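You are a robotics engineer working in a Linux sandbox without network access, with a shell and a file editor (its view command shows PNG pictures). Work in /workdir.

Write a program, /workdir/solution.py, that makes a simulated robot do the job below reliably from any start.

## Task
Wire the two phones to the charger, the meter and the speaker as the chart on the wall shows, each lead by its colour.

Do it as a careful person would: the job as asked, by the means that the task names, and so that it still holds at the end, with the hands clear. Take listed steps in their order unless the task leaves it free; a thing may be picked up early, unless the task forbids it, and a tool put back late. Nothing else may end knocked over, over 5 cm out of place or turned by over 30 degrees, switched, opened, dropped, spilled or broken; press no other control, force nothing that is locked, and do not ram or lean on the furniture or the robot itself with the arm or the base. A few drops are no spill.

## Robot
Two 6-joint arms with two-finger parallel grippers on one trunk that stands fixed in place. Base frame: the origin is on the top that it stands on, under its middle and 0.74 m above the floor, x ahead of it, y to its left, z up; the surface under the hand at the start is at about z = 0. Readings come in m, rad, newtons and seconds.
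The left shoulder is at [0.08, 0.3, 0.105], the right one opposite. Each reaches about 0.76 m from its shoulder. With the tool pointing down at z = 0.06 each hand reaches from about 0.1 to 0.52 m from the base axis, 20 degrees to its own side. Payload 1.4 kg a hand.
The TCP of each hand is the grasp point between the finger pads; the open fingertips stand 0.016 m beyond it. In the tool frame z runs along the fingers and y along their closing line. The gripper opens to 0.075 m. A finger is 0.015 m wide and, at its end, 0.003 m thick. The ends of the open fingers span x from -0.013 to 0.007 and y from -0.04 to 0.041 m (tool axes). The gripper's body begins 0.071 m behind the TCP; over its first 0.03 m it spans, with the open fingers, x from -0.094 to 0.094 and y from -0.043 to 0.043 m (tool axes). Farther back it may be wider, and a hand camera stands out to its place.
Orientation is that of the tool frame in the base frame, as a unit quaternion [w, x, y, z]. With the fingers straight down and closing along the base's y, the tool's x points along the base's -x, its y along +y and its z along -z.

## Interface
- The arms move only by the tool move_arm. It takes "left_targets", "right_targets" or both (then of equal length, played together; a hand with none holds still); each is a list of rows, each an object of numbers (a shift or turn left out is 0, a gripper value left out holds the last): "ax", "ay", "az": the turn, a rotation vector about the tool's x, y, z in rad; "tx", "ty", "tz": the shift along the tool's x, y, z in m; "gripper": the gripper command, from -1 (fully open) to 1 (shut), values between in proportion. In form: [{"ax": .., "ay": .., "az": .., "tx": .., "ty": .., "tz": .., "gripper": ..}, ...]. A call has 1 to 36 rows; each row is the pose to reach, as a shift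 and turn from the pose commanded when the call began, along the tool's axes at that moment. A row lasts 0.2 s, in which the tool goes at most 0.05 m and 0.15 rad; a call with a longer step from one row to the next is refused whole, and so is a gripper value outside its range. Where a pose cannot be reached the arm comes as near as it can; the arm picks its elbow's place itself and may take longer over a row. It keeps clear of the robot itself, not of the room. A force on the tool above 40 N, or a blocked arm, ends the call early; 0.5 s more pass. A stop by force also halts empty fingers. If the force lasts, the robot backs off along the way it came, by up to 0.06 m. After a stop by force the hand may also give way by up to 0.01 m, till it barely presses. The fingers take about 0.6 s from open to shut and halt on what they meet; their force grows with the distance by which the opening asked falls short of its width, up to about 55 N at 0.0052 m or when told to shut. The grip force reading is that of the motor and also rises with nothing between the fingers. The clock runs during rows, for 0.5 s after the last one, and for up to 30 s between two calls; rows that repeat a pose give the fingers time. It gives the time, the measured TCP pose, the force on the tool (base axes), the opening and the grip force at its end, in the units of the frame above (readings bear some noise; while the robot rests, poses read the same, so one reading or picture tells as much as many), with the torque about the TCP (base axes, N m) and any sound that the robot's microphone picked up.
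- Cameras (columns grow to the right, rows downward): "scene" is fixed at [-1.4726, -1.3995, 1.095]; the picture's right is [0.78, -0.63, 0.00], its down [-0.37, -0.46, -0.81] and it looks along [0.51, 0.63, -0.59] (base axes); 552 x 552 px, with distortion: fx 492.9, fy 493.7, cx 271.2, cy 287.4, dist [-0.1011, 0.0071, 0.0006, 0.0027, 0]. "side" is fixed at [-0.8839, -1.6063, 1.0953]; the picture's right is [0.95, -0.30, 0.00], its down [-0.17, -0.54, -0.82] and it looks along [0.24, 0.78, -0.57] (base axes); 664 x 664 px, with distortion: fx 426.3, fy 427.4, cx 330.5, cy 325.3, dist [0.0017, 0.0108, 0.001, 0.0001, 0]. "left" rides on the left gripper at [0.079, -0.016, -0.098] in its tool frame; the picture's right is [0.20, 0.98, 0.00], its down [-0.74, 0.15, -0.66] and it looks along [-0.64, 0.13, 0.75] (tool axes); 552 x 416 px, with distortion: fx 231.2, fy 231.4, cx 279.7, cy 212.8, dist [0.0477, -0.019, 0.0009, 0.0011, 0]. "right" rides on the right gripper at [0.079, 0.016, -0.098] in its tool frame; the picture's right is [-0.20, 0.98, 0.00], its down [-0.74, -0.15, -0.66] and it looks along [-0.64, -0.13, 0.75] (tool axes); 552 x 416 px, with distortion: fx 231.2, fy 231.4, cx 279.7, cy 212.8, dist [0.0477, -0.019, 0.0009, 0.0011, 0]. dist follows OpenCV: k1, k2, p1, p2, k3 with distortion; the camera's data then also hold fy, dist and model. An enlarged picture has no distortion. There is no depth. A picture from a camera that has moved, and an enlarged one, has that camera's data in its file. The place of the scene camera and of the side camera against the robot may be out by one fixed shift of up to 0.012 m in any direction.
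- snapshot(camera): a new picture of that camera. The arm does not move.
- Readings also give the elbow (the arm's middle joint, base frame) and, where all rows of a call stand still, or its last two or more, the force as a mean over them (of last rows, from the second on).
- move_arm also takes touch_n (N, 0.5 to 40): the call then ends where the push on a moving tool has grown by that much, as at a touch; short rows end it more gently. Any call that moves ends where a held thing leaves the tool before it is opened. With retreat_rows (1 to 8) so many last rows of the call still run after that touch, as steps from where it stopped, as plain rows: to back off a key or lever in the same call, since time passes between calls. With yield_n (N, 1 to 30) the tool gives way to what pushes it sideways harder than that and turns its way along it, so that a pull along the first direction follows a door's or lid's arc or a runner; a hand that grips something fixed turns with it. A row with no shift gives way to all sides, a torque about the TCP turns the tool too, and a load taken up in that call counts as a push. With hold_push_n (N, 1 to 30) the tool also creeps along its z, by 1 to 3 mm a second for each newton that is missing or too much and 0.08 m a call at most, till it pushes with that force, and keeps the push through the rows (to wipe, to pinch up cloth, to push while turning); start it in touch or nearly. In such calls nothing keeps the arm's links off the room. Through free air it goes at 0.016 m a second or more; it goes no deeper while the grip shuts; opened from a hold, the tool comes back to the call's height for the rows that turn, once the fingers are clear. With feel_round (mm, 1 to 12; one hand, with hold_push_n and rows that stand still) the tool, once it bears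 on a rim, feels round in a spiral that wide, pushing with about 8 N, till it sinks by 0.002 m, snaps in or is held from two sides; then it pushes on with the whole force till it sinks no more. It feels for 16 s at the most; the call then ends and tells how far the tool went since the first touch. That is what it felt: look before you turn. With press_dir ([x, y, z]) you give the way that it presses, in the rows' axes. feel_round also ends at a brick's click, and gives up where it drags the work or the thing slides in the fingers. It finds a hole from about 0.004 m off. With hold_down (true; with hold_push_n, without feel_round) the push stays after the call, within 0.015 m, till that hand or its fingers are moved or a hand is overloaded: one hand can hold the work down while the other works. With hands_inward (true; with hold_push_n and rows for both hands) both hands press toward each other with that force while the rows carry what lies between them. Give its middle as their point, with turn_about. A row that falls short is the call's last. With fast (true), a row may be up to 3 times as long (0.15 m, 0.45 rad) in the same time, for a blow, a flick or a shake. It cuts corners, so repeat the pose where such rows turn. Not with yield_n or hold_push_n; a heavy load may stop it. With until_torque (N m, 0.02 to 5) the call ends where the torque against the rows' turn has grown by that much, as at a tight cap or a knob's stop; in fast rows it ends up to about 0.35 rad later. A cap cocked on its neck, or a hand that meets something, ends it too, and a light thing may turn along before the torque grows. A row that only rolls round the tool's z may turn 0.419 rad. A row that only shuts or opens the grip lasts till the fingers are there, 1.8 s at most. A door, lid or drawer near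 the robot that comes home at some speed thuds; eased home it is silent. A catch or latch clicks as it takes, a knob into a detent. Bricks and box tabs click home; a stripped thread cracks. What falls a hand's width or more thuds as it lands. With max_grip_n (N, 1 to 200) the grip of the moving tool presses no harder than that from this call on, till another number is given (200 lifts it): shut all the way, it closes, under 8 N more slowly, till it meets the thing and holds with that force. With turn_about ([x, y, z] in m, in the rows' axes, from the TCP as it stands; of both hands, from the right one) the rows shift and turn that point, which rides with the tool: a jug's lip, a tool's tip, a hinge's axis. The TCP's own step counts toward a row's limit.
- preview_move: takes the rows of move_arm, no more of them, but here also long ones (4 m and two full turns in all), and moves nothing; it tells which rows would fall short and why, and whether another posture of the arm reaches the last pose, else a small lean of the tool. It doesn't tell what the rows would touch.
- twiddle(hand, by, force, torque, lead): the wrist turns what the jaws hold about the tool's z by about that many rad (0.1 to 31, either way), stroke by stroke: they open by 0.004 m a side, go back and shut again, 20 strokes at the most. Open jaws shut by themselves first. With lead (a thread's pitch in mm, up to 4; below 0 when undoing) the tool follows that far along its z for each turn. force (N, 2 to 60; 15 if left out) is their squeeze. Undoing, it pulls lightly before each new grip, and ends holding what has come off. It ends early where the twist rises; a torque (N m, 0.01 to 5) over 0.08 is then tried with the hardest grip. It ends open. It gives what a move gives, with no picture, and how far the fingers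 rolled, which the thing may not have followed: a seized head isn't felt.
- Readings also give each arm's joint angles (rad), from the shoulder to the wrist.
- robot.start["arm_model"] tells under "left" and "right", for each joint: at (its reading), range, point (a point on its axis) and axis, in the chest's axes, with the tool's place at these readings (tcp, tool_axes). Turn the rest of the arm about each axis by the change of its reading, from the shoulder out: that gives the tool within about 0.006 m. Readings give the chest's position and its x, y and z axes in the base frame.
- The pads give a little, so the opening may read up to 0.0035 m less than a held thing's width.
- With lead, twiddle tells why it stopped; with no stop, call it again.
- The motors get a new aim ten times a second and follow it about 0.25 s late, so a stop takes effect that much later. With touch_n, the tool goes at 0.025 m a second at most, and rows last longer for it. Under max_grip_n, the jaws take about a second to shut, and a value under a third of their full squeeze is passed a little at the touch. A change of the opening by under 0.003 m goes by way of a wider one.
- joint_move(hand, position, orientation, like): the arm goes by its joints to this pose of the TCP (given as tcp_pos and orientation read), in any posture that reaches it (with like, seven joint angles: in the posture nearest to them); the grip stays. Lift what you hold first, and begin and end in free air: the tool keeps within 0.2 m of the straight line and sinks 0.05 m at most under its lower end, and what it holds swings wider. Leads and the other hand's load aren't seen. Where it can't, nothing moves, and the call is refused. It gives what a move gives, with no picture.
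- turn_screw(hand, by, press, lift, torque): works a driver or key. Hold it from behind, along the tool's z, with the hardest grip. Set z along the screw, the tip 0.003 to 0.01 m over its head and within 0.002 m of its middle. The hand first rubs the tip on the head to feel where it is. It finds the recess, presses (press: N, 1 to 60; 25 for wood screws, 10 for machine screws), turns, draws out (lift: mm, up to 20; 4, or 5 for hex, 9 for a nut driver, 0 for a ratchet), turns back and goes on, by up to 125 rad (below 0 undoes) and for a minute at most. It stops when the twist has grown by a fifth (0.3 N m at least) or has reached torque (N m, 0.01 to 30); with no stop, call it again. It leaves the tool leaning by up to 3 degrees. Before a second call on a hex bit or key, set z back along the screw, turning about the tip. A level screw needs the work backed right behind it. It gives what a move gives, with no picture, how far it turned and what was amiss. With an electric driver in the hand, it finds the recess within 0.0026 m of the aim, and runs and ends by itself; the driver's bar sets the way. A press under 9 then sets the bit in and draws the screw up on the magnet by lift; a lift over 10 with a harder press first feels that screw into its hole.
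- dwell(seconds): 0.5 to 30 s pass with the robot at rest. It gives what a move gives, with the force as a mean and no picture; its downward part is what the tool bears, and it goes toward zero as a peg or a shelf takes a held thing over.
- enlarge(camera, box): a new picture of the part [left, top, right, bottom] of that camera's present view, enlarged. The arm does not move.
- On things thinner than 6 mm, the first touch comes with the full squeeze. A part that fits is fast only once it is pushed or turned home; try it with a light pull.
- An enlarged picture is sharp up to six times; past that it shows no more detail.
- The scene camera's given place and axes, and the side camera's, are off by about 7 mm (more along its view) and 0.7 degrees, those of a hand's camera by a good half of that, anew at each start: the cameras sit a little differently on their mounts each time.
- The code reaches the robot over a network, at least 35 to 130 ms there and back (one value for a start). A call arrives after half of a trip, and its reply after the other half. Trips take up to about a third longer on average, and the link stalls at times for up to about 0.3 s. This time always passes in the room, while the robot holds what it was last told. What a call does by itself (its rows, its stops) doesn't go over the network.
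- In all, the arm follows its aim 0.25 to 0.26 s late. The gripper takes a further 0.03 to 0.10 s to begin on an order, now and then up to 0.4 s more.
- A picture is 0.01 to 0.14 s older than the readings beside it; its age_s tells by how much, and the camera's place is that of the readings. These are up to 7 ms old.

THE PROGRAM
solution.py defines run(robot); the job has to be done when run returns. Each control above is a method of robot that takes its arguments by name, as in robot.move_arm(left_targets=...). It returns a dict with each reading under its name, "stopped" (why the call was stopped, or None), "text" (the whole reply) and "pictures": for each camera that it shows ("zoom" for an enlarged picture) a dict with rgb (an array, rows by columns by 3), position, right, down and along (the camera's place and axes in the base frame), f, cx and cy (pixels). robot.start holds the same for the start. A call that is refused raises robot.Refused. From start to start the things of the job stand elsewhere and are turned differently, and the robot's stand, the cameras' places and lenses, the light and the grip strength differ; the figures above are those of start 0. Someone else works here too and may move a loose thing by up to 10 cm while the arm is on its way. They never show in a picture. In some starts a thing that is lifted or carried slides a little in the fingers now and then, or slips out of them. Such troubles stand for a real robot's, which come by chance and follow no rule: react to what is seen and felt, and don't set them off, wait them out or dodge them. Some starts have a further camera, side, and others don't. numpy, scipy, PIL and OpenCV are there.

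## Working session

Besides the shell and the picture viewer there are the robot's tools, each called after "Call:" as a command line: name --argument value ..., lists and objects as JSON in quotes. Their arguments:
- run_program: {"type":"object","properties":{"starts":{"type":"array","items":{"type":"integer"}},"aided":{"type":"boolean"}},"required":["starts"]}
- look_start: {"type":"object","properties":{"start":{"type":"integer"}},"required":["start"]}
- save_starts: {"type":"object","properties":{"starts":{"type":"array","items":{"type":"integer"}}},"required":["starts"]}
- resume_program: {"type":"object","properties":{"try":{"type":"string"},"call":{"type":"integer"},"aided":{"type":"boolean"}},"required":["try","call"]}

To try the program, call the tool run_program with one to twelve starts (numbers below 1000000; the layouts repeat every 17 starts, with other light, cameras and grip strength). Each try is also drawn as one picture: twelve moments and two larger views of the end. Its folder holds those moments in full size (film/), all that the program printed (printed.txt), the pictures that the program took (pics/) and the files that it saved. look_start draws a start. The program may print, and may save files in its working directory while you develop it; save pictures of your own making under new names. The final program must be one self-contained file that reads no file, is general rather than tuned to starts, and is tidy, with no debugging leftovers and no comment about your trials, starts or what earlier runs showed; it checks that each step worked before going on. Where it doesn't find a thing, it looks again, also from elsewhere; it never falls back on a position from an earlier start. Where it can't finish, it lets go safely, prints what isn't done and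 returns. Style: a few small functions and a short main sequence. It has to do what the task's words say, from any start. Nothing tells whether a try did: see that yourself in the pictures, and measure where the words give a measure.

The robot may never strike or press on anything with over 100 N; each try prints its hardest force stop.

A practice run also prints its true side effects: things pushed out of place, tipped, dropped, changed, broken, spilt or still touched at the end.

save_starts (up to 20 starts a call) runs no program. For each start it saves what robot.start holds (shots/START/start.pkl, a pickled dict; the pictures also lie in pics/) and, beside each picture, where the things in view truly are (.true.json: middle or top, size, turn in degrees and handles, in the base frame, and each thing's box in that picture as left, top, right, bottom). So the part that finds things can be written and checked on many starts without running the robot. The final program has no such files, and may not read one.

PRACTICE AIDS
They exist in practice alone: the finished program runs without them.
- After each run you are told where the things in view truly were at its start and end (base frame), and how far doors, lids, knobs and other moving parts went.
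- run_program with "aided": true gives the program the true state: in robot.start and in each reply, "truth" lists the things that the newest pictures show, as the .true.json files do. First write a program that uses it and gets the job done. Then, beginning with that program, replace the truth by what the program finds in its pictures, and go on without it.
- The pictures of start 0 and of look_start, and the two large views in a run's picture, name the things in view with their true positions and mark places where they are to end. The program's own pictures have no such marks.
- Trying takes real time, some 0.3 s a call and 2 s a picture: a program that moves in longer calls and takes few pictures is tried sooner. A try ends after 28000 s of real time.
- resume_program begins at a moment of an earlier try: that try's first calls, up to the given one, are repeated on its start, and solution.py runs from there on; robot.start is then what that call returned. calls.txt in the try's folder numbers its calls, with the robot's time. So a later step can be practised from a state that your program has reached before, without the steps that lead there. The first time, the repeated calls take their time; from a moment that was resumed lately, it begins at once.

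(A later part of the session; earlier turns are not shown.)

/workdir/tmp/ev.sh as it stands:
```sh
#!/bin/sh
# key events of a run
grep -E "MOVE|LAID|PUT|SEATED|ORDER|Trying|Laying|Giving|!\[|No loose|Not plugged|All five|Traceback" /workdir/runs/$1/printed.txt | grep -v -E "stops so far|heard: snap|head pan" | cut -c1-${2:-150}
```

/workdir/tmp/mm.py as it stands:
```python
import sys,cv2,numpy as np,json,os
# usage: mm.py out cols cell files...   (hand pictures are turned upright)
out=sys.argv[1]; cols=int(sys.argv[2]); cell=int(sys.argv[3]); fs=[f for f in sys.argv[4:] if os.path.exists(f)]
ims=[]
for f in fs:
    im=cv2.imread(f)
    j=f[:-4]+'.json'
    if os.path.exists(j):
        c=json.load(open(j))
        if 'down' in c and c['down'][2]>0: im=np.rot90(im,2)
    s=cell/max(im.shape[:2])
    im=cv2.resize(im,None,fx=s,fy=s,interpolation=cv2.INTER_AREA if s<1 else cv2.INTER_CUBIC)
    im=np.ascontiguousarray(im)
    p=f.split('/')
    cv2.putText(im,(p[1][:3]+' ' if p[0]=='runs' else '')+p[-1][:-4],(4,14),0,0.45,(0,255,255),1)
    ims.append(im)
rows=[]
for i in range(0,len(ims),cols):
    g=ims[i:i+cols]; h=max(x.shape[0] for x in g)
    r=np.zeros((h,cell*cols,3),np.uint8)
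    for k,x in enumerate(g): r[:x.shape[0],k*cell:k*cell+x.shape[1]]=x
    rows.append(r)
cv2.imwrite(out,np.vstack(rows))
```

```bash
cd /workdir; cat dev/a_geom.py dev/b_vision.py dev/c_things.py
```

```text
"""Wire two phones, a charger, a meter and a speaker with five coloured leads, as the wall chart shows.

Poses are 4 x 4 matrices in metres. The world frame is the shelf's: x points into the devices, whose
faces lie at x = 0, and z = 0 is the table. A plug's frame sits in the middle of the front of its
body, with x along its metal tip, so that it equals the socket's frame once the plug is home.
"""
from collections import Counter, namedtuple
from contextlib import suppress
from itertools import islice, product

import cv2
import numpy as np
from numpy.linalg import inv, norm
from scipy.spatial.transform import Rotation

MM = 0.001
DEG = np.pi / 180
RNG = np.random.default_rng(0)


class Trouble(Exception):
    """A step did not work."""


# ---------------------------------------------------------------- geometry

def rot(vector):
    return cv2.Rodrigues(np.array(vector, float))[0]


def frame(place=(0, 0, 0), axes=np.eye(3)):
    pose = np.eye(4)
    pose[:3, :3], pose[:3, 3] = axes, place
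    return pose


def shift(x=0., y=0., z=0.):
    return frame((x, y, z))


def nudge(step):
    """The pose for a shift and a rotation vector."""
    return frame(step[:3], rot(step[3:]))


def gap(a, b):
    """The shift and rotation vector from pose a to pose b, in a's axes."""
    step = inv(a) @ b
    return np.r_[step[:3, 3], Rotation.from_matrix(step[:3, :3]).as_rotvec()]


def level(place, yaw=0.):
    return frame(place, rot([0, 0, yaw]))


def tool(place, yaw=0., tilt=0.):
    """A tool pose whose fingers point down, and forward by tilt."""
    return level(place, yaw) @ frame(axes=rot([0, np.pi - tilt, 0]))


def heading(pose):
    """The yaw of a plug or a tool, taken from its y axis."""
    return np.arctan2(-pose[0, 1], pose[1, 1])


def carry(pose, points):
    return np.asarray(points) @ np.swapaxes(pose[..., :3, :3], -1, -2) + (
        pose[:3, 3] if pose.ndim == 2 else pose[:, None, :3, 3])


def unit(v):
    return v / (norm(v, axis=-1, keepdims=True) + 1e-12)


def dot(a, b):
    return (a * b).sum(-1)


def grid(*axes):
    return np.stack(np.meshgrid(*axes, indexing='ij'), -1).reshape(-1, len(axes))


# ---------------------------------------------------------------- pictures

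# hue and its half width in degrees, least and most saturation, most brightness
TINTS = {'red': (3, 9, .5, 2, 2), 'orange': (22, 7, .58, 2, 2), 'yellow': (48, 9, .6, 2, 2),
         'wood': (37, 8, .28, .62, 2), 'green': (122, 30, .18, .48, 2), 'pink': (342, 18, .18, .48, 2),
         'purple': (275, 22, .3, 2, 2), 'blue': (223, 14, .38, 2, 2), 'black': (0, 200, -1, .4, .25),
         'grey': (0, 200, -1, .26, 2), 'any': (0, 200, -1, 2, 2)}
TINT = {name: i for i, name in enumerate(TINTS)}
TINT_TABLE = np.array(list(TINTS.values()), np.float32)
TABLE_COLOUR = np.float32([.285, .4, .295])  # pictures are balanced so that the green table has this colour


def likeness(hsv, tint):
    """How well colours match a tint, from 0 to 1."""
    hue, width, low, high, bright = np.moveaxis(TINT_TABLE[tint], -1, 0)
    off = np.abs((hsv[..., 0] - hue + 180) % 360 - 180)
    room = np.minimum(np.minimum(hsv[..., 1] - low, high - hsv[..., 1]), 2 * (bright - hsv[..., 2]))
    return np.clip((width - off) / 6 + .5, 0, 1) * np.clip(room / .1 + .5, 0, 1)


def peek(image, pixels):
    """The image's values at these pixels; zero outside it."""
    flat = pixels.reshape(len(pixels), -1, 2).astype(np.float32)
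    return cv2.remap(image, flat, None, cv2.INTER_LINEAR).reshape(pixels.shape[:-1] + image.shape[2:])


def balance(rgb, gains):
    """Gains that give the table its standard colour; the given ones if it is hardly in view."""
    some = cv2.blur(rgb.astype(np.float32), (5, 5))[::4, ::4]
    hsv = cv2.cvtColor(some, cv2.COLOR_RGB2HSV)
    table = some[(np.abs(hsv[..., 0] - 105) < 40) & (hsv[..., 1] > .22) & (hsv[..., 2] > .6 * hsv[..., 2].mean())]
    if gains is None:
        return TABLE_COLOUR / np.median(table, 0)
    if len(table) < .1 * hsv[..., 0].size:
        return gains
    return gains * TABLE_COLOUR[1] / (gains[1] * np.median(table[:, 1]))


class Picture:
    """An undistorted picture with its camera's pose; free is 0 where the gripper covers it."""

    def __init__(self, shot, pose, gains):
        self.rgb = cv2.GaussianBlur(shot['rgb'] * gains, (0, 0), .7)
        self.hsv = cv2.cvtColor(self.rgb, cv2.COLOR_RGB2HSV)
        self.f, self.centre, self.pose = shot['f'], np.array([shot['cx'], shot['cy']]), pose
        self.free = np.ones(self.rgb.shape[:2], np.float32)

    def project(self, points):
        """Pixels of points given in the camera's frame."""
        return self.centre + self.f * points[..., :2] / np.maximum(points[..., 2:], MM)

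    def pixels(self, points):
        return self.project(carry(inv(self.pose), points))

    def cover(self, points, margin):
        """Mark the hull of these points as covered."""
        hull = cv2.convexHull(np.rint(self.pixels(points)).astype(np.int32))
        cv2.fillConvexPoly(self.free, hull, 0)
        cv2.polylines(self.free, [hull], True, 0, max(1, int(2 * margin * self.f / .12)))

    def match(self, spots, poses, blur):
        """For each pose, how well spots (x, y, z, tint, weight) show their tints."""
        total = 0
        for tint in np.unique(spots[:, 3]):
            like = cv2.GaussianBlur((likeness(self.hsv, int(tint)) - .5) * self.free, (0, 0), blur)
            some = spots[spots[:, 3] == tint]
            total = total + peek(like, self.pixels(carry(poses, some[:, :3]))) @ some[:, 4]
        return 2 * total / np.abs(spots[:, 4]).sum()


def spots(tint, weight, xs, ys, zs):
    return grid(xs, ys, zs, [TINT[tint]], [weight])


# ---------------------------------------------------------------- fitting shapes to pictures

EDGE = np.dtype([('at', float, 3), ('n1', float, 3), ('n2', float, 3), ('radius', float),
                 ('inside', int), ('outside', int), ('weight', float), ('hole', bool)])


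def box_edges(low, high, radius, inside, outside='any', step=4 * MM, keep=lambda normal: True):
    """Samples along the rounded edges of a box, each with the normals of its two faces."""
    low, high, rows = np.add(low, radius), np.subtract(high, radius), []
    for axis, s1, s2 in grid(range(3), (-1, 1), (-1, 1)):
        n1, n2 = s1 * np.eye(3)[axis - 1], s2 * np.eye(3)[axis - 2]
        count = int(round((high - low)[axis] / step)) * keep(n1 + n2)
        for i in range(count):
            at = np.where(n1 + n2 > 0, high, low)
            at[axis] = low[axis] + (i + .5) / count * (high - low)[axis]
            rows.append((at, n1, n2, radius, TINT[inside], TINT[outside], 1, False))
    return np.array(rows, EDGE)


def corner_edges(low, high, radius, inside):
    """Samples on the rounded corners of a box."""
    rows = []
    for *signs, axis, angle in grid((-1, 1), (-1, 1), (-1, 1), range(3), (30, 60)):
        pole, side = (np.roll(v, axis) * signs for v in ([1, 0, 0], [0, np.cos(angle * DEG), np.sin(angle * DEG)]))
        at = np.where(np.greater(signs, 0), high - radius, low + radius)
        rows.append((at, pole, side, radius, TINT[inside], TINT['any'], 1, False))
    return np.array(rows, EDGE)


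def patch_edges(corners, normal, inside, outside, count, hole=False):
    """Samples round a flat patch."""
    rows = []
    for a, b in zip(corners, np.roll(corners, -1, 0)):
        out = unit(np.cross(b - a, normal))
        out *= np.sign(out @ (a - corners.mean(0)))
        for t in np.linspace(0, 1, count + 2)[1:-1]:
            rows.append((a + t * (b - a), normal, unit(.01 * out - normal), 0, TINT[inside], TINT[outside],
                         1 + hole, hole))
    return np.array(rows, EDGE)


class Shape:
    """Edge samples, and boxes (low and high corner) that can hide them.

    Side faces seen at a flatter angle than glance only mirror what lies behind them, and count as unseen.
    """

    def __init__(self, edges, solids, glance=0.):
        self.edges, self.solids, self.glance = np.concatenate(edges), np.array(solids), glance

    def outline(self, picture, pose):
        """The samples that are seen, with their points and outward normals in the camera's frame."""
        view, edges = inv(picture.pose) @ pose, self.edges
        eye = inv(view)[:3, 3]
        sight = unit(edges['at'] - eye)
        out = unit(np.cross(np.cross(edges['n1'], edges['n2']), sight))
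        out *= np.sign(dot(out, edges['n1'] + edges['n2']))[:, None]
        at = edges['at'] + edges['radius'][:, None] * out
        hits = (self.solids - (at + .5 * MM * out)[:, None, None]) / (eye - at + 1e-9)[:, None, None]
        hidden = (np.maximum(hits.min(2).max(2), .005) < np.minimum(hits.max(2).min(2), 1)).any(1)
        at = carry(view, at)
        first, second = (dot(edges[n], sight) + self.glance * edges[n][:, 1] ** 2 < 0 for n in ('n1', 'n2'))
        seen = (first != second) & ~hidden & (at[:, 2] > .03)
        seen &= peek(picture.free, picture.project(at)) > .99
        return edges[seen], at[seen], out[seen] @ view[:3, :3].T


def find_edges(picture, edges, pixels, normals, reach, blur):
    """Along each normal, the three likeliest edges: their distances in pixels and their strengths."""
    steps = np.arange(-reach - 3., reach + 4) * blur
    line = pixels[:, None] + steps[:, None] * normals[:, None]
    side = 1.5 * blur * normals[:, None, ::-1] * [1, -1]
    colour = sum(peek(picture.rgb, line + s * side) for s in (-1, 0, 1)) / 3
    hsv = cv2.cvtColor(colour, cv2.COLOR_RGB2HSV)
    inside, outside = likeness(hsv, edges['inside'][:, None]), likeness(hsv, edges['outside'][:, None])
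    change = colour[:, 2:] - colour[:, :-2]
    dark, telling = edges['hole'][:, None], edges['inside'][:, None] < TINT['black']
    slope = np.where(dark, np.maximum(change.sum(2), 0) / 1.7, norm(change, axis=2))
    free = peek(picture.free, line) > .99
    gate = inside[:, :-6] * outside[:, 6:] * (1 - .9 * telling * inside[:, 6:]) * free[:, :-6] * free[:, 6:]
    peak = (slope[:, 2:-2] >= slope[:, 1:-3]) & (slope[:, 2:-2] >= slope[:, 3:-1])
    strength = np.sqrt(slope[:, 2:-2] * gate * peak / (colour[:, 3:-3].max(2) + .1))
    strength *= np.where(dark, np.sqrt(strength / (strength.max(1, keepdims=True) + 1e-9)), 1)
    i, j = np.arange(len(edges))[:, None], np.argsort(-strength, 1)[:, :3]
    before, at, after = (slope[i, j + k] for k in (1, 2, 3))
    distance = steps[3:-3][j] + blur * np.clip(.5 * (before - after) / (before - 2 * at + after - 1e-9), -.5, .5)
    return distance, np.clip(strength[i, j] / .2 - .7, 0, 1.5)


def edge_equations(shape, picture, pose, reach):
    """Edges found near the shape's outline, and how each moves (in pixels) with a step of the pose."""
    edges, at, out = shape.outline(picture, pose)
    if len(edges) < 4:
        return None
    scale = picture.f / at[:, 2]
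    blur = max(1., .17 * MM * np.median(scale))
    distance, strength = find_edges(picture, edges, picture.project(at), unit(out[:, :2]),
                                    int(np.clip(reach * np.median(scale) / blur, 2, 50)), blur)
    own = out @ (inv(picture.pose) @ pose)[:3, :3]
    rates = np.c_[own, np.cross(edges['at'], own)] * (scale / norm(out[:, :2], axis=1))[:, None]
    return distance, strength, rates, scale, .3 * edges['weight']


def fit(shape, pictures, prior, spread, reaches, start=None):
    """The shape's pose, its covariance and the share of its outline that lies on edges.

    spread is the covariance of the prior in the shape's axes; reaches are the search distances in mm.
    """
    pose, stiffness = prior if start is None else start, inv(spread)
    for reach in np.multiply(reaches, MM):
        parts = [p for p in (edge_equations(shape, picture, pose, reach) for picture in pictures) if p]
        if not parts:
            return prior, spread, 0.
        distance, strength, rates, scale, weight = map(np.concatenate, zip(*parts))
        moved, loose = gap(prior, pose), rates / (reach * scale[:, None])
        steps = RNG.multivariate_normal(np.zeros(6), inv(stiffness + loose.T @ loose * 24 / len(rates)),
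                                        48 if reach > MM else 1, method='cholesky')
        steps[0] = 0
        for share in (.4, .3, .2, .15, .1, .1, .07, .07):
            width = np.maximum(.6, reach * scale * share)[:, None]
            miss = distance - (steps @ rates.T)[..., None]
            pull = strength / (1 + (miss / width) ** 2 / 2) ** 2
            support = pull.sum(2) + .3
            pull *= weight[:, None] / width ** 2 / support[..., None]
            hessian = (rates.T * pull.sum(2)[:, None]) @ rates + stiffness
            slope = (pull * miss).sum(2) @ rates - (steps + moved) @ stiffness
            steps += np.linalg.solve(hessian, slope[..., None])[..., 0]
        best = np.argmax(np.log(support) @ weight - dot((steps + moved) @ stiffness, steps + moved) / 2)
        pose = pose @ nudge(steps[best])
    close = np.abs(miss[best]) < np.maximum(1, .15 * MM * scale)[:, None]
    return pose, inv(hessian[best]), (close & (strength > 0)).any(1).mean()


def spread(shifts, turns, about=(0, 0, 0)):
    """The covariance of a pose that is unsure by shifts (mm) and by turns (degrees) about a point."""
    lever = np.eye(6)
    lever[:3, 3:] = np.cross(np.eye(3), about)
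    return lever @ np.diag(np.r_[np.ones(3) * shifts * MM, np.ones(3) * turns * DEG] ** 2) @ lever.T


# ---------------------------------------------------------------- the things (sizes in mm)

SHELF_TOP, SHELF_FRONT, SHELF_ENDS = 30, -3.5, (-307.4, 227.7)
# y of the middle, width, depth, height, edge radius, tint
DEVICES = {'speaker': (175, 84, 70, 72, 2.8, 'grey'), 'white phone': (78, 66, 135, 15, 3.8, 'any'),
           'charger': (-40, 126, 90, 44, 3.4, 'grey'), 'meter': (-166, 84, 60, 44, 3.7, 'yellow'),
           'pink phone': (-263, 66, 135, 15, 3.8, 'pink')}
# device, kind, y, z
SOCKETS = {'speaker 5 V': ('speaker', 'barrel', 195, 45), 'speaker AUX': ('speaker', 'jack', 155, 45),
           'white phone jack': ('white phone', 'jack', 97, 36.6), 'white phone USB': ('white phone', 'C', 70, 36.6),
           'charger 5 V': ('charger', 'barrel', 2, 45), 'charger 1': ('charger', 'A', -40, 45),
           'charger 2': ('charger', 'A', -82, 45), 'meter IN': ('meter', 'C', -146, 45),
           'meter OUT': ('meter', 'A', -186, 45), 'pink phone USB': ('pink phone', 'C', -263, 36.6)}
# half width and half height of the dark opening
OPENINGS = {'barrel': (2.7, 2.7), 'jack': (2, 2), 'A': (6.37, 2.46), 'C': (4.85, 1.8)}
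# width and height of the body, length of the metal tip
PLUGS = {'barrel': (11, 11, 10), 'jack': (10, 10, 14), 'A': (16, 9, 9), 'C': (13, 8, 7)}
BODY = 26 * MM
MIDDLE = np.array([-BODY / 2, 0, 0])


def opening_edges(kind, y, z):
    wide, high = OPENINGS[kind]
    if wide == high:
        angles = np.arange(12) * np.pi / 6
        ring, count = np.c_[np.cos(angles), np.sin(angles)] / np.cos(np.pi / 12), 1
    else:
        ring, count = np.array([[-1, -1], [1, -1], [1, 1], [-1, 1]]), 4
    corners = np.c_[0 * ring[:, 0], ring * [wide, high] + [y, z]] * MM
    return patch_edges(corners, [-1, 0, 0], 'any', 'any', count, hole=True)


def device_box(name):
    y, width, depth, height = DEVICES[name][:4]
    return np.array([[0, y - width / 2, SHELF_TOP], [depth, y + width / 2, SHELF_TOP + height]]) * MM


def device_edges(name):
    """A device's openings and its outline above the cradle, or a phone's screen."""
    (low, high), (radius, tint) = device_box(name), DEVICES[name][4:]
    parts = [opening_edges(*socket[1:]) for socket in SOCKETS.values() if socket[0] == name]
    if 'phone' in name:
        screen = grid((low[0] + 4 * MM, high[0] - 3 * MM), (low[1] + 4.1 * MM, high[1] - 4.1 * MM), [high[2]])
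        return parts + [patch_edges(screen[[0, 1, 3, 2]], [0, 0, 1], 'grey', 'any', 14)]
    outline = box_edges(low, high, radius * MM, tint, keep=lambda normal: normal[2] >= 0)
    return parts + [outline[outline['at'][:, 2] > 40 * MM]]


def shelf_shape():
    board = np.array([[SHELF_FRONT, SHELF_ENDS[0], 0], [140, SHELF_ENDS[1], SHELF_TOP]]) * MM
    edges = [box_edges(*board, .3 * MM, 'wood', 'green', 5 * MM, lambda normal: normal[0] < 0 and normal[2] <= 0)]
    edges += [part for name in DEVICES for part in device_edges(name)]
    return Shape(edges, np.array([board] + [device_box(name) for name in DEVICES]) + [[1.2 * MM], [-1.2 * MM]])


def shelf_spots():
    along = np.linspace(*SHELF_ENDS, 32)[1:-1]
    parts = [spots('wood', 1, [SHELF_FRONT], along, (4, 26)), spots('green', 1, (-9, -20), along, [0]),
             spots('green', 1, [SHELF_FRONT], np.add(SHELF_ENDS, (-5, 5)), (5, 10, 15))]
    for y, width, _, height, _, tint in DEVICES.values():
        across = y + np.linspace(-.42, .42, 6) * width
        parts.append(spots('grey' if tint == 'any' else tint, 1 + (tint in ('yellow', 'pink')), [0], across,
                           SHELF_TOP + height * np.array([.2, .55, .85])))
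    return np.vstack(parts) * [MM, MM, MM, 1, 1]


def plug_box(size):
    return np.array([[-BODY, -size[0] / 2 * MM, -size[1] / 2 * MM], [0, size[0] / 2 * MM, size[1] / 2 * MM]])


def plug_shape(size, colour):
    """A plug's body. It is glossy, so its rim and any face seen at a flat angle take on other colours."""
    body, neck = plug_box(size), np.array([[-9, -2.9, -2.9], [0, 2.9, 2.9]]) * MM - [BODY, 0, 0]
    edges = np.r_[box_edges(*body, 2 * MM, colour, step=MM), corner_edges(*body, 2 * MM, colour)]
    black = colour == 'black'
    edges['radius'] -= (.27 if black else .1) * MM
    edges['inside'][black | (edges['at'][:, 2] > 0) & (edges['at'][:, 0] > -3 * MM)] = TINT['any']
    edges['hole'] = black
    return Shape([edges], [body + [[.8 * MM], [-.8 * MM]], neck], .2 * black)


def plug_spots(colour):
    """Points on a plug and its cable, and round it, about the middle of its body."""
    return np.vstack([spots(colour, 1, np.linspace(-10, 10, 7), (-3.5, 0, 3.5), [0]),
                      spots(colour, 2, (-15, -19, -23, -27), [0], [0]),
                      spots(colour, -1, (-8, 0, 8), (-13, 13), [0]),
                      spots(colour, -1, (-22, -28), (-8, 8), [0]),
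                      spots(colour, -1.5, (19, 23), (-3, 0, 3), [0])]) * [MM, MM, MM, 1, 1]


def middle(pose):
    """The middle of a plug's body."""
    return carry(pose, MIDDLE)


def socket_pose(name):
    return shift(0, *np.multiply(SOCKETS[name][2:], MM))


SHELF = shelf_shape()
```

```bash
cd /workdir; ls runs/035_start177 | head -100 | tr '\n' ' '; grep -E "survey" runs/035_start177/printed.txt | head -40
```

```text
calls.txt d031_chart.jpg d033_over.jpg d035_over.jpg d038_over.jpg d041_over.jpg d042_examine.jpg d043_examine.jpg d045_examine.jpg d049_shut.jpg d060_over.jpg d062_over.jpg d065_over.jpg d068_over.jpg d069_examine.jpg d070_examine.jpg d072_examine.jpg d076_shut.jpg d087_over.jpg d088_examine.jpg d089_examine.jpg d091_examine.jpg d095_shut.jpg d098_held.jpg d126_over.jpg d127_examine.jpg d129_examine.jpg d133_shut.jpg d136_held.jpg d156_over.jpg d158_over.jpg d161_over.jpg d164_over.jpg d165_examine.jpg d166_examine.jpg d168_examine.jpg d172_shut.jpg d183_over.jpg d184_examine.jpg d185_examine.jpg d187_examine.jpg d191_shut.jpg d194_held.jpg d216_over.jpg d217_examine.jpg d219_examine.jpg d223_shut.jpg d226_held.jpg d254_over.jpg d256_over.jpg d259_over.jpg d262_over.jpg d263_examine.jpg d264_examine.jpg d266_examine.jpg d270_shut.jpg d281_over.jpg d282_examine.jpg d283_examine.jpg d285_examine.jpg d289_shut.jpg d292_held.jpg d314_over.jpg d315_examine.jpg d317_examine.jpg d321_shut.jpg d324_held.jpg d354_over.jpg d356_over.jpg d359_over.jpg d361_over.jpg d362_examine.jpg d363_examine.jpg d366_examine.jpg d370_shut.jpg d381_over.jpg d383_over.jpg d386_over.jpg d388_over.jpg d389_examine.jpg d390_examine.jpg d392_examine.jpg d396_shut.jpg d407_over.jpg d408_examine.jpg d409_examine.jpg d412_examine.jpg d416_shut.jpg d427_over.jpg d428_examine.jpg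 d429_examine.jpg d431_examine.jpg d435_shut.jpg d438_held.jpg d462_over.jpg d463_examine.jpg d465_examine.jpg d469_shut.jpg d472_held.jpg d492_over.jpg [38] survey black [[-164, 138], [-172, 82], [-164, 136]]
[38] survey blue [[-76, -238], [-78, -238], [-76, -292]]
[38] survey orange [[-58, 86], [-68, 34], [-68, 32], [-58, 84]]
[38] survey purple [[-102, -134], [-122, -182], [-100, -138], [-120, -188]]
[38] survey red [[-98, -28], [-98, -28], [-76, -78], [-100, -28], [-70, -76]]
[65] survey black [[-54, 102], [-152, 142], [-150, 140], [-52, 100]]
[65] survey blue [[-76, -238], [-76, -292], [-78, -238]]
[65] survey orange [[-126, 374], [-114, 308], [-114, 304]]
[65] survey purple [[-102, -134], [-120, -184], [-100, -138], [-120, -188]]
[65] survey red [[-96, -28], [-74, -78], [-96, -28], [-100, -28], [-70, -76]]
[161] survey blue [[-76, -236], [-78, -238], [-76, -292]]
[161] survey orange [[-116, 306], [-124, 374], [-114, 304]]
[161] survey purple [[-100, -136], [-120, -184], [-104, -136], [-120, -188]]
[161] survey red [[-96, -28], [-98, -28], [-74, -78], [-96, -26], [-70, -76]]
[259] survey blue [[-76, -238], [-80, -290], [-76, -238]]
[259] survey orange [[-116, 306], [-124, 374], [-114, 304]]
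[259] survey purple [[-28, -14], [-116, -178], [-116, -180], [-30, -14]]
[359] survey blue [[-76, -238], [-76, -292], [-78, -238]]
[359] survey purple [[-28, -14], [-116, -182], [-116, -182], [-30, -14]]
[386] survey blue [[-76, -238], [-78, -238], [-80, -290]]
[386] survey purple [[-112, 390], [-118, 316], [-118, 314]]
[497] survey purple [[-112, 390], [-118, 316], [-118, 314]]
[626] survey red [[-16, -26], [-18, -20]]
[753] survey red [[-74, 64], [-148, 72], [-74, 84], [-148, 68]]
```

```bash
cd /workdir; for s in 170 171 172 173 174 175 178 182 183 184 186; do echo "== $s"; sh tmp/ev.sh 035_start$s 170 | grep -v -E "^\[[0-9]+\] (MOVE|LAID|PUT|SEATED|ORDER)"; sh tmp/ev.sh 035_start$s 170 | grep -c MOVE; done
```

```text
== 170
Trying again: one purple plug is no longer where it was
All five leads are plugged in.
19
== 171
  ![147] stopped in row 5 (left hand): the arm was blocked; the commanded pose is now the measured one
  ![149] stopped in row 9 (left hand): the arm was blocked; the commanded pose is now the measured one
  ![180] stopped in row 5 (left hand): the arm was blocked; the commanded pose is now the measured one
  ![182] stopped in row 5 (left hand): the arm was blocked; the commanded pose is now the measured one
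  ![211] stopped in row 5 (left hand): the arm was blocked; the commanded pose is now the measured one
  ![213] stopped in row 5 (left hand): the arm was blocked; the commanded pose is now the measured one
Laying a plug down again: the black plug does not go into white phone jack
All five leads are plugged in.
18
== 172
Trying again: another lead lies across one blue plug
All five leads are plugged in.
18
== 173
  ![247] stopped in row 5 (left hand): the arm was blocked; the commanded pose is now the measured one
All five leads are plugged in.
16
== 174
All five leads are plugged in.
16
== 175
Trying again: one orange plug is no longer where it was
All five leads are plugged in.
18
== 178
All five leads are plugged in.
17
== 182
Trying again: another lead lies across one orange plug
Trying again: another lead lies across one blue plug
Laying a plug down again: one blue plug has shifted in the fingers
Laying a plug down again: one blue plug has shifted in the fingers
Trying again: another lead lies across one blue plug
Laying a plug down again: one blue plug has shifted in the fingers
Laying a plug down again: one blue plug has shifted in the fingers
All five leads are plugged in.
28
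== 183
Laying a plug down again: one red plug has shifted in the fingers
All five leads are plugged in.
18
== 184
Trying again: the fingers do not close on one black plug alone
All five leads are plugged in.
18
== 186
All five leads are plugged in.
16
```

```bash
cd /workdir; R=runs/035_start177; python3 tmp/mm.py tmp/m.jpg 3 460 $R/d035_over.jpg $R/d158_over.jpg $R/d164_over.jpg $R/d183_over.jpg $R/d216_over.jpg $R/d256_over.jpg $R/d356_over.jpg $R/d361_over.jpg $R/d383_over.jpg
```

```text
(no output)
```

View /workdir/tmp/m.jpg

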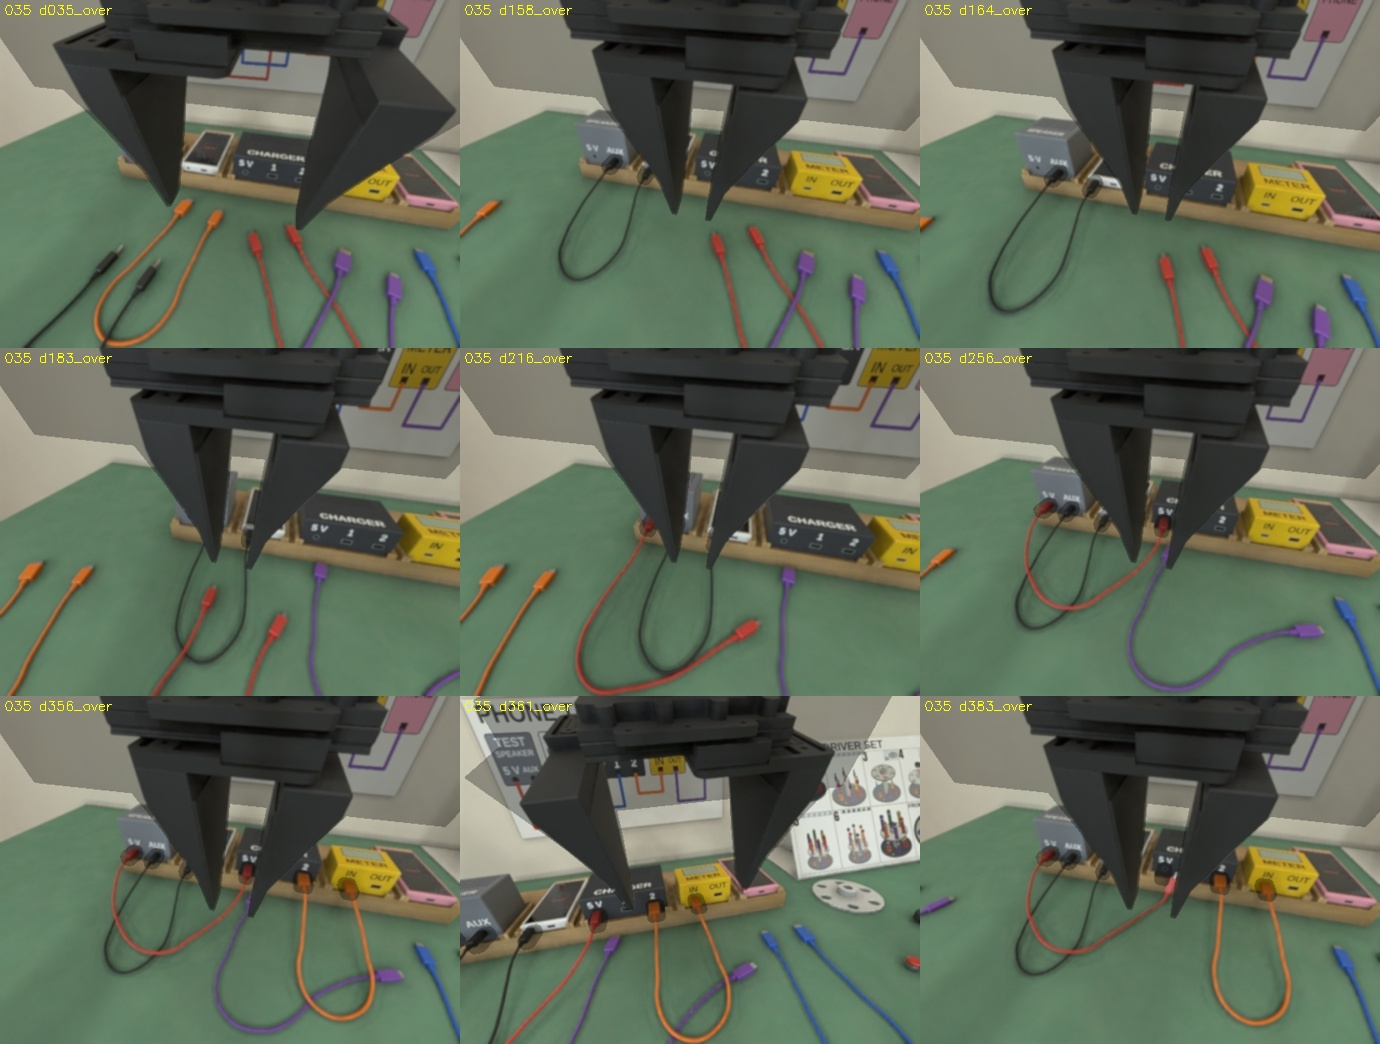

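```bash
cd /workdir; R=runs/035_start177; ls $R | sed -n '100,220p' | tr '\n' ' '; python3 tmp/mm.py tmp/m.jpg 4 345 $(ls $R/d6[2-9]*.jpg $R/d70*.jpg | grep -v inspect | head -24); sh tmp/ev.sh 035_start182 170
```

```text
d492_over.jpg d494_over.jpg d497_over.jpg d500_over.jpg d501_examine.jpg d502_examine.jpg d504_examine.jpg d508_shut.jpg d520_over.jpg d521_examine.jpg d522_examine.jpg d524_examine.jpg d528_shut.jpg d531_held.jpg d554_held.jpg d574_over.jpg d575_examine.jpg d577_examine.jpg d581_shut.jpg d584_held.jpg d604_over.jpg d605_inspect.jpg d606_inspect.jpg d607_inspect.jpg d610_over.jpg d611_inspect.jpg d612_inspect.jpg d613_inspect.jpg d615_over.jpg d616_inspect.jpg d617_inspect.jpg d618_inspect.jpg d619_inspect.jpg d621_over.jpg d623_over.jpg d626_over.jpg d629_over.jpg d630_examine.jpg d632_examine.jpg d637_over.jpg d638_examine.jpg d640_examine.jpg d644_shut.jpg d648_over.jpg d649_examine.jpg d651_cable.jpg d655_shut.jpg d661_over.jpg d662_examine.jpg d664_examine.jpg d668_shut.jpg d672_over.jpg d673_examine.jpg d675_examine.jpg d679_shut.jpg d686_over.jpg d687_examine.jpg d689_examine.jpg d693_over.jpg d694_examine.jpg d696_cable.jpg d700_shut.jpg d705_over.jpg d706_examine.jpg d708_examine.jpg d712_over.jpg d713_examine.jpg d715_examine.jpg d719_over.jpg d720_examine.jpg d722_examine.jpg d726_over.jpg d727_examine.jpg d729_examine.jpg d733_over.jpg d734_inspect.jpg d735_inspect.jpg d736_inspect.jpg d737_inspect.jpg d739_over.jpg d740_inspect.jpg d741_inspect.jpg d743_over.jpg d744_inspect.jpg d745_inspect.jpg d746_inspect.jpg d748_over.jpg d750_over.jpg d753_over.jpg d756_over.jpg d757_examine.jpg d759_cable.jpg d763_shut.jpg d769_over.jpg d770_examine.jpg d772_examine.jpg d776_over.jpg d777_examine.jpg d779_examine.jpg d783_over.jpg d784_examine.jpg d786_examine.jpg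 d790_over.jpg d791_examine.jpg d793_examine.jpg d797_over.jpg d798_examine.jpg d800_examine.jpg d804_over.jpg d805_examine.jpg d807_examine.jpg d811_over.jpg d812_examine.jpg d814_examine.jpg d818_over.jpg d819_examine.jpg d821_examine.jpg d825_over.jpg d826_examine.jpg d828_examine.jpg d832_over.jpg [38] ORDER purple {'black': ['orange'], 'blue': ['orange', 'purple', 'red'], 'orange': ['purple'], 'purple': [], 'red': ['black', 'orange']}
[42] MOVE purple meter OUT (16, 9) [-147.5 -39.2 3.6 | 0.1 1.5 15.8] False right 22 0 cost 1.00 [   0. -186.] 55.3
[49] LAID 1 [-120. -270.]
[53] PUT [-120. -190.    4.] 0 0.0
[61] MOVE purple meter OUT (16, 9) [-109.3 -190.2 2.2 | 0.2 6.5 -5.7] True right 40 0 cost -0.00 None 94.8
[92] SEATED meter OUT
[97] MOVE purple pink phone USB (13, 8) [-90.2 -266.4 2.7 | 2.0 0.4 -22.9] True right 40 0 cost 0.03 None 134.6
[122] SEATED pink phone USB
[131] ORDER orange {'black': ['orange'], 'blue': ['orange', 'red'], 'orange': [], 'red': ['black', 'blue', 'orange']}
[135] MOVE orange charger 2 (16, 9) [-136.2 151.5 7.3 | 12.2 1.5 32.3] False left 22 0 cost 1.09 [  0. -82.] 179.4
[142] LAID 1 [-120. -140.]
[146] PUT [-120.  -60.    4.] 0 0.002
[154] MOVE orange charger 2 (16, 9) [-107.2 -57.2 3.0 | 0.4 2.9 -3.3] True left 40 0 cost -0.00 None 217.1
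[187] SEATED charger 2
[192] MOVE orange meter IN (13, 8) [-106.9 -200.6 3.3 | 2.9 1.8 -63.9] True left 40 0 cost -0.02 None 260.0
Trying again: another lead lies across one orange plug
[200] MOVE orange meter IN (4, 4) [-134.0 -118.0 2.0 | 0.0 0.0 -90.0] False left 5 0 cost 2.40 None 272.1
[207] PUT [ -90. -140.    4.] -40 0.055
[225] MOVE orange meter IN (13, 8) [-28.5 -162.8 3.3 | 1.3 2.2 -24.0] True right 40 0 cost 0.03 None 309.5
[252] SEATED meter IN
[261] ORDER black {'black': [], 'blue': ['red'], 'red': ['black', 'blue']}
[265] MOVE black speaker AUX (10, 10) [-89.3 197.4 5.6 | -0.6 -1.1 29.1] False left 22 0 cost 1.04 [  0. 155.] 355.8
[272] LAID 1 [-100.  -30.]
[276] PUT [-90. 120.   4.] 0 0.086
[284] MOVE black white phone jack (10, 10) [-84.5 -32.8 5.3 | 0.4 -0.3 -27.2] True left 40 0 cost 0.03 None 391.1
[313] SEATED white phone jack
[318] MOVE black speaker AUX (10, 10) [-44.1 133.3 5.8 | -3.3 -1.2 -2.4] True left 40 0 cost 0.03 None 429.6
[345] SEATED speaker AUX
[354] ORDER blue {'blue': ['red'], 'red': ['blue']}
[359] MOVE red speaker 5 V (11, 11) [-62.3 60.6 3.8 | 0.4 0.7 -18.0] False left 22 0 cost 0.92 [-100.  390.] 480.8
[366] LAID 1 [-110.  310.]
[370] PUT [-120.  390.    4.] 0 0.0
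[381] ORDER blue {'blue': [], 'red': ['blue']}
[387] MOVE blue white phone USB (13, 8) [-144.1 -2.6 1.6 | -3.5 0.3 48.3] False left 22 0 cost 1.09 [ 0. 70.] 542.2
[394] LAID 1 [-110.  -10.]
[398] PUT [-120.   70.    4.] 0 0.001
[406] MOVE blue charger 1 (16, 9) [-127.4 -21.1 2.4 | 1.6 0.6 -36.8] True left 40 0 cost -0.00 None 578.6
[431] SEATED charger 1
[436] MOVE blue white phone USB (13, 8) [-109.6 64.0 0.8 | -15.1 7.2 92.3] False right 40 0 cost 1.37 None 536.9
[444] PUT [-110. -100.    4.] 0 0.162
[451] MOVE blue white phone USB (13, 8) [-80.0 -116.7 3.4 | 6.0 1.9 -26.1] True left 40 0 cost -0.10 None 619.7
Trying again: another lead lies across one blue plug
[459] MOVE blue white phone USB (4, 4) [-151.7 -81.5 2.0 | 0.0 0.0 -30.0] False left 5 0 cost 2.33 None 655.7
[465] PUT [-130. -100.    4.] -40 0.144
[472] MOVE blue white phone USB (4, 4) [-170.6 -60.0 2.0 | 0.0 0.0 -50.0] False left 5 0 cost 2.33 None 671.9
[478] PUT [-120. -100.    4.] -40 0.164
[485] MOVE blue white phone USB (13, 8) [-102.6 -122.5 3.6 | 6.8 9.6 -43.9] True left 40 0 cost -0.11 None 689.7
Laying a plug down again: one blue plug has shifted in the fingers
[494] PUT [-100. -230.    4.] 0 0.146
[502] MOVE blue white phone USB (13, 8) [-78.1 -238.1 2.5 | 4.6 6.2 -44.2] True left 40 0 cost -0.12 None 718.3
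Laying a plug down again: one blue plug has shifted in the fingers
[512] PUT [-100. -150.    4.] 0 0.163
[519] MOVE blue white phone USB (13, 8) [-76.6 -155.5 3.7 | 4.0 11.4 -32.3] True left 40 0 cost -0.01 None 751.8
Trying again: another lead lies across one blue plug
[526] MOVE blue white phone USB (4, 4) [-170.7 -100.5 2.0 | 0.0 0.0 -30.0] False left 5 0 cost 2.33 None 760.1
[532] PUT [ -90. -230.    4.] -80 0.138
[540] MOVE blue white phone USB (13, 8) [-51.6 -192.4 1.4 | 13.6 24.5 -52.6] True left 40 0 cost -0.01 None 779.5
Laying a plug down again: one blue plug has shifted in the fingers
[550] PUT [-100. -220.    4.] 0 0.136
[561] ORDER red {'red': []}
[566] MOVE red speaker 5 V (11, 11) [-109.1 390.0 5.3 | -0.0 1.0 -4.9] False left 22 0 cost 1.04 [  0. 195.] 830.7
[573] LAID 1 [-100.   60.]
[577] PUT [-80. 230.   4.] 0 0.106
[585] MOVE red charger 5 V (11, 11) [-84.0 62.3 4.9 | 0.6 1.3 -41.3] True left 40 0 cost 0.03 None 868.0
[618] SEATED charger 5 V
[623] MOVE red speaker 5 V (11, 11) [-82.3 231.3 4.1 | 4.7 3.4 31.2] True left 40 0 cost 0.03 None 912.4
[650] SEATED speaker 5 V
[675] ORDER blue {'blue': []}
[679] MOVE blue white phone USB (13, 8) [-77.2 -227.9 1.2 | 14.2 7.5 -44.0] True left 40 0 cost -0.11 None 972.0
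Laying a plug down again: one blue plug has shifted in the fingers
[689] PUT [ -80. -230.    4.] 0 0.159
[697] MOVE blue white phone USB (13, 8) [-58.7 -239.2 2.1 | 8.3 9.8 -43.9] True left 40 0 cost -0.11 None 1010.0
[731] SEATED white phone USB
All five leads are plugged in.
```

View /workdir/tmp/m.jpg

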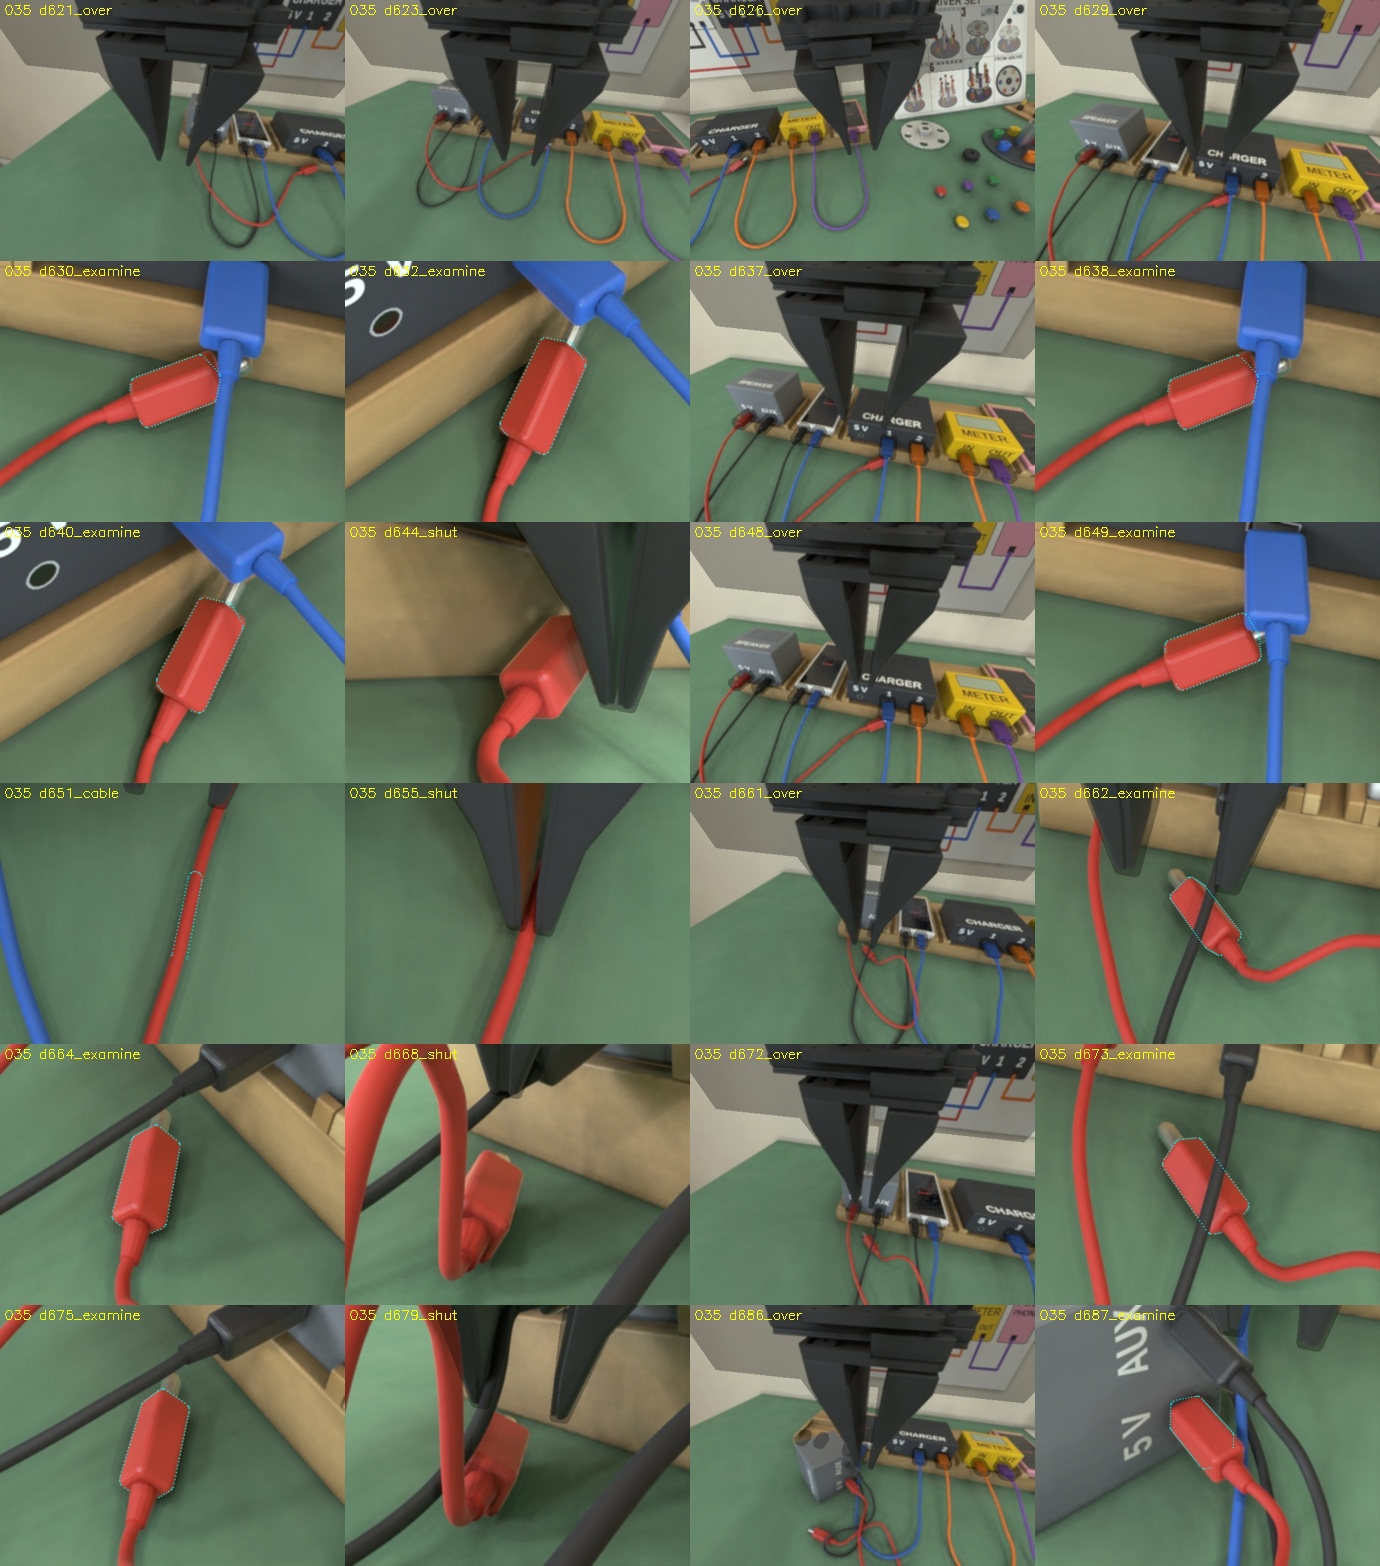

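```bash
cd /workdir
R=runs/035_start182; python3 tmp/mm.py tmp/m.jpg 4 345 $(ls $R/d19*.jpg $R/d2[0-3]*.jpg $R/d25*.jpg| grep -v inspect | head -24)
```

```text
(no output)
```

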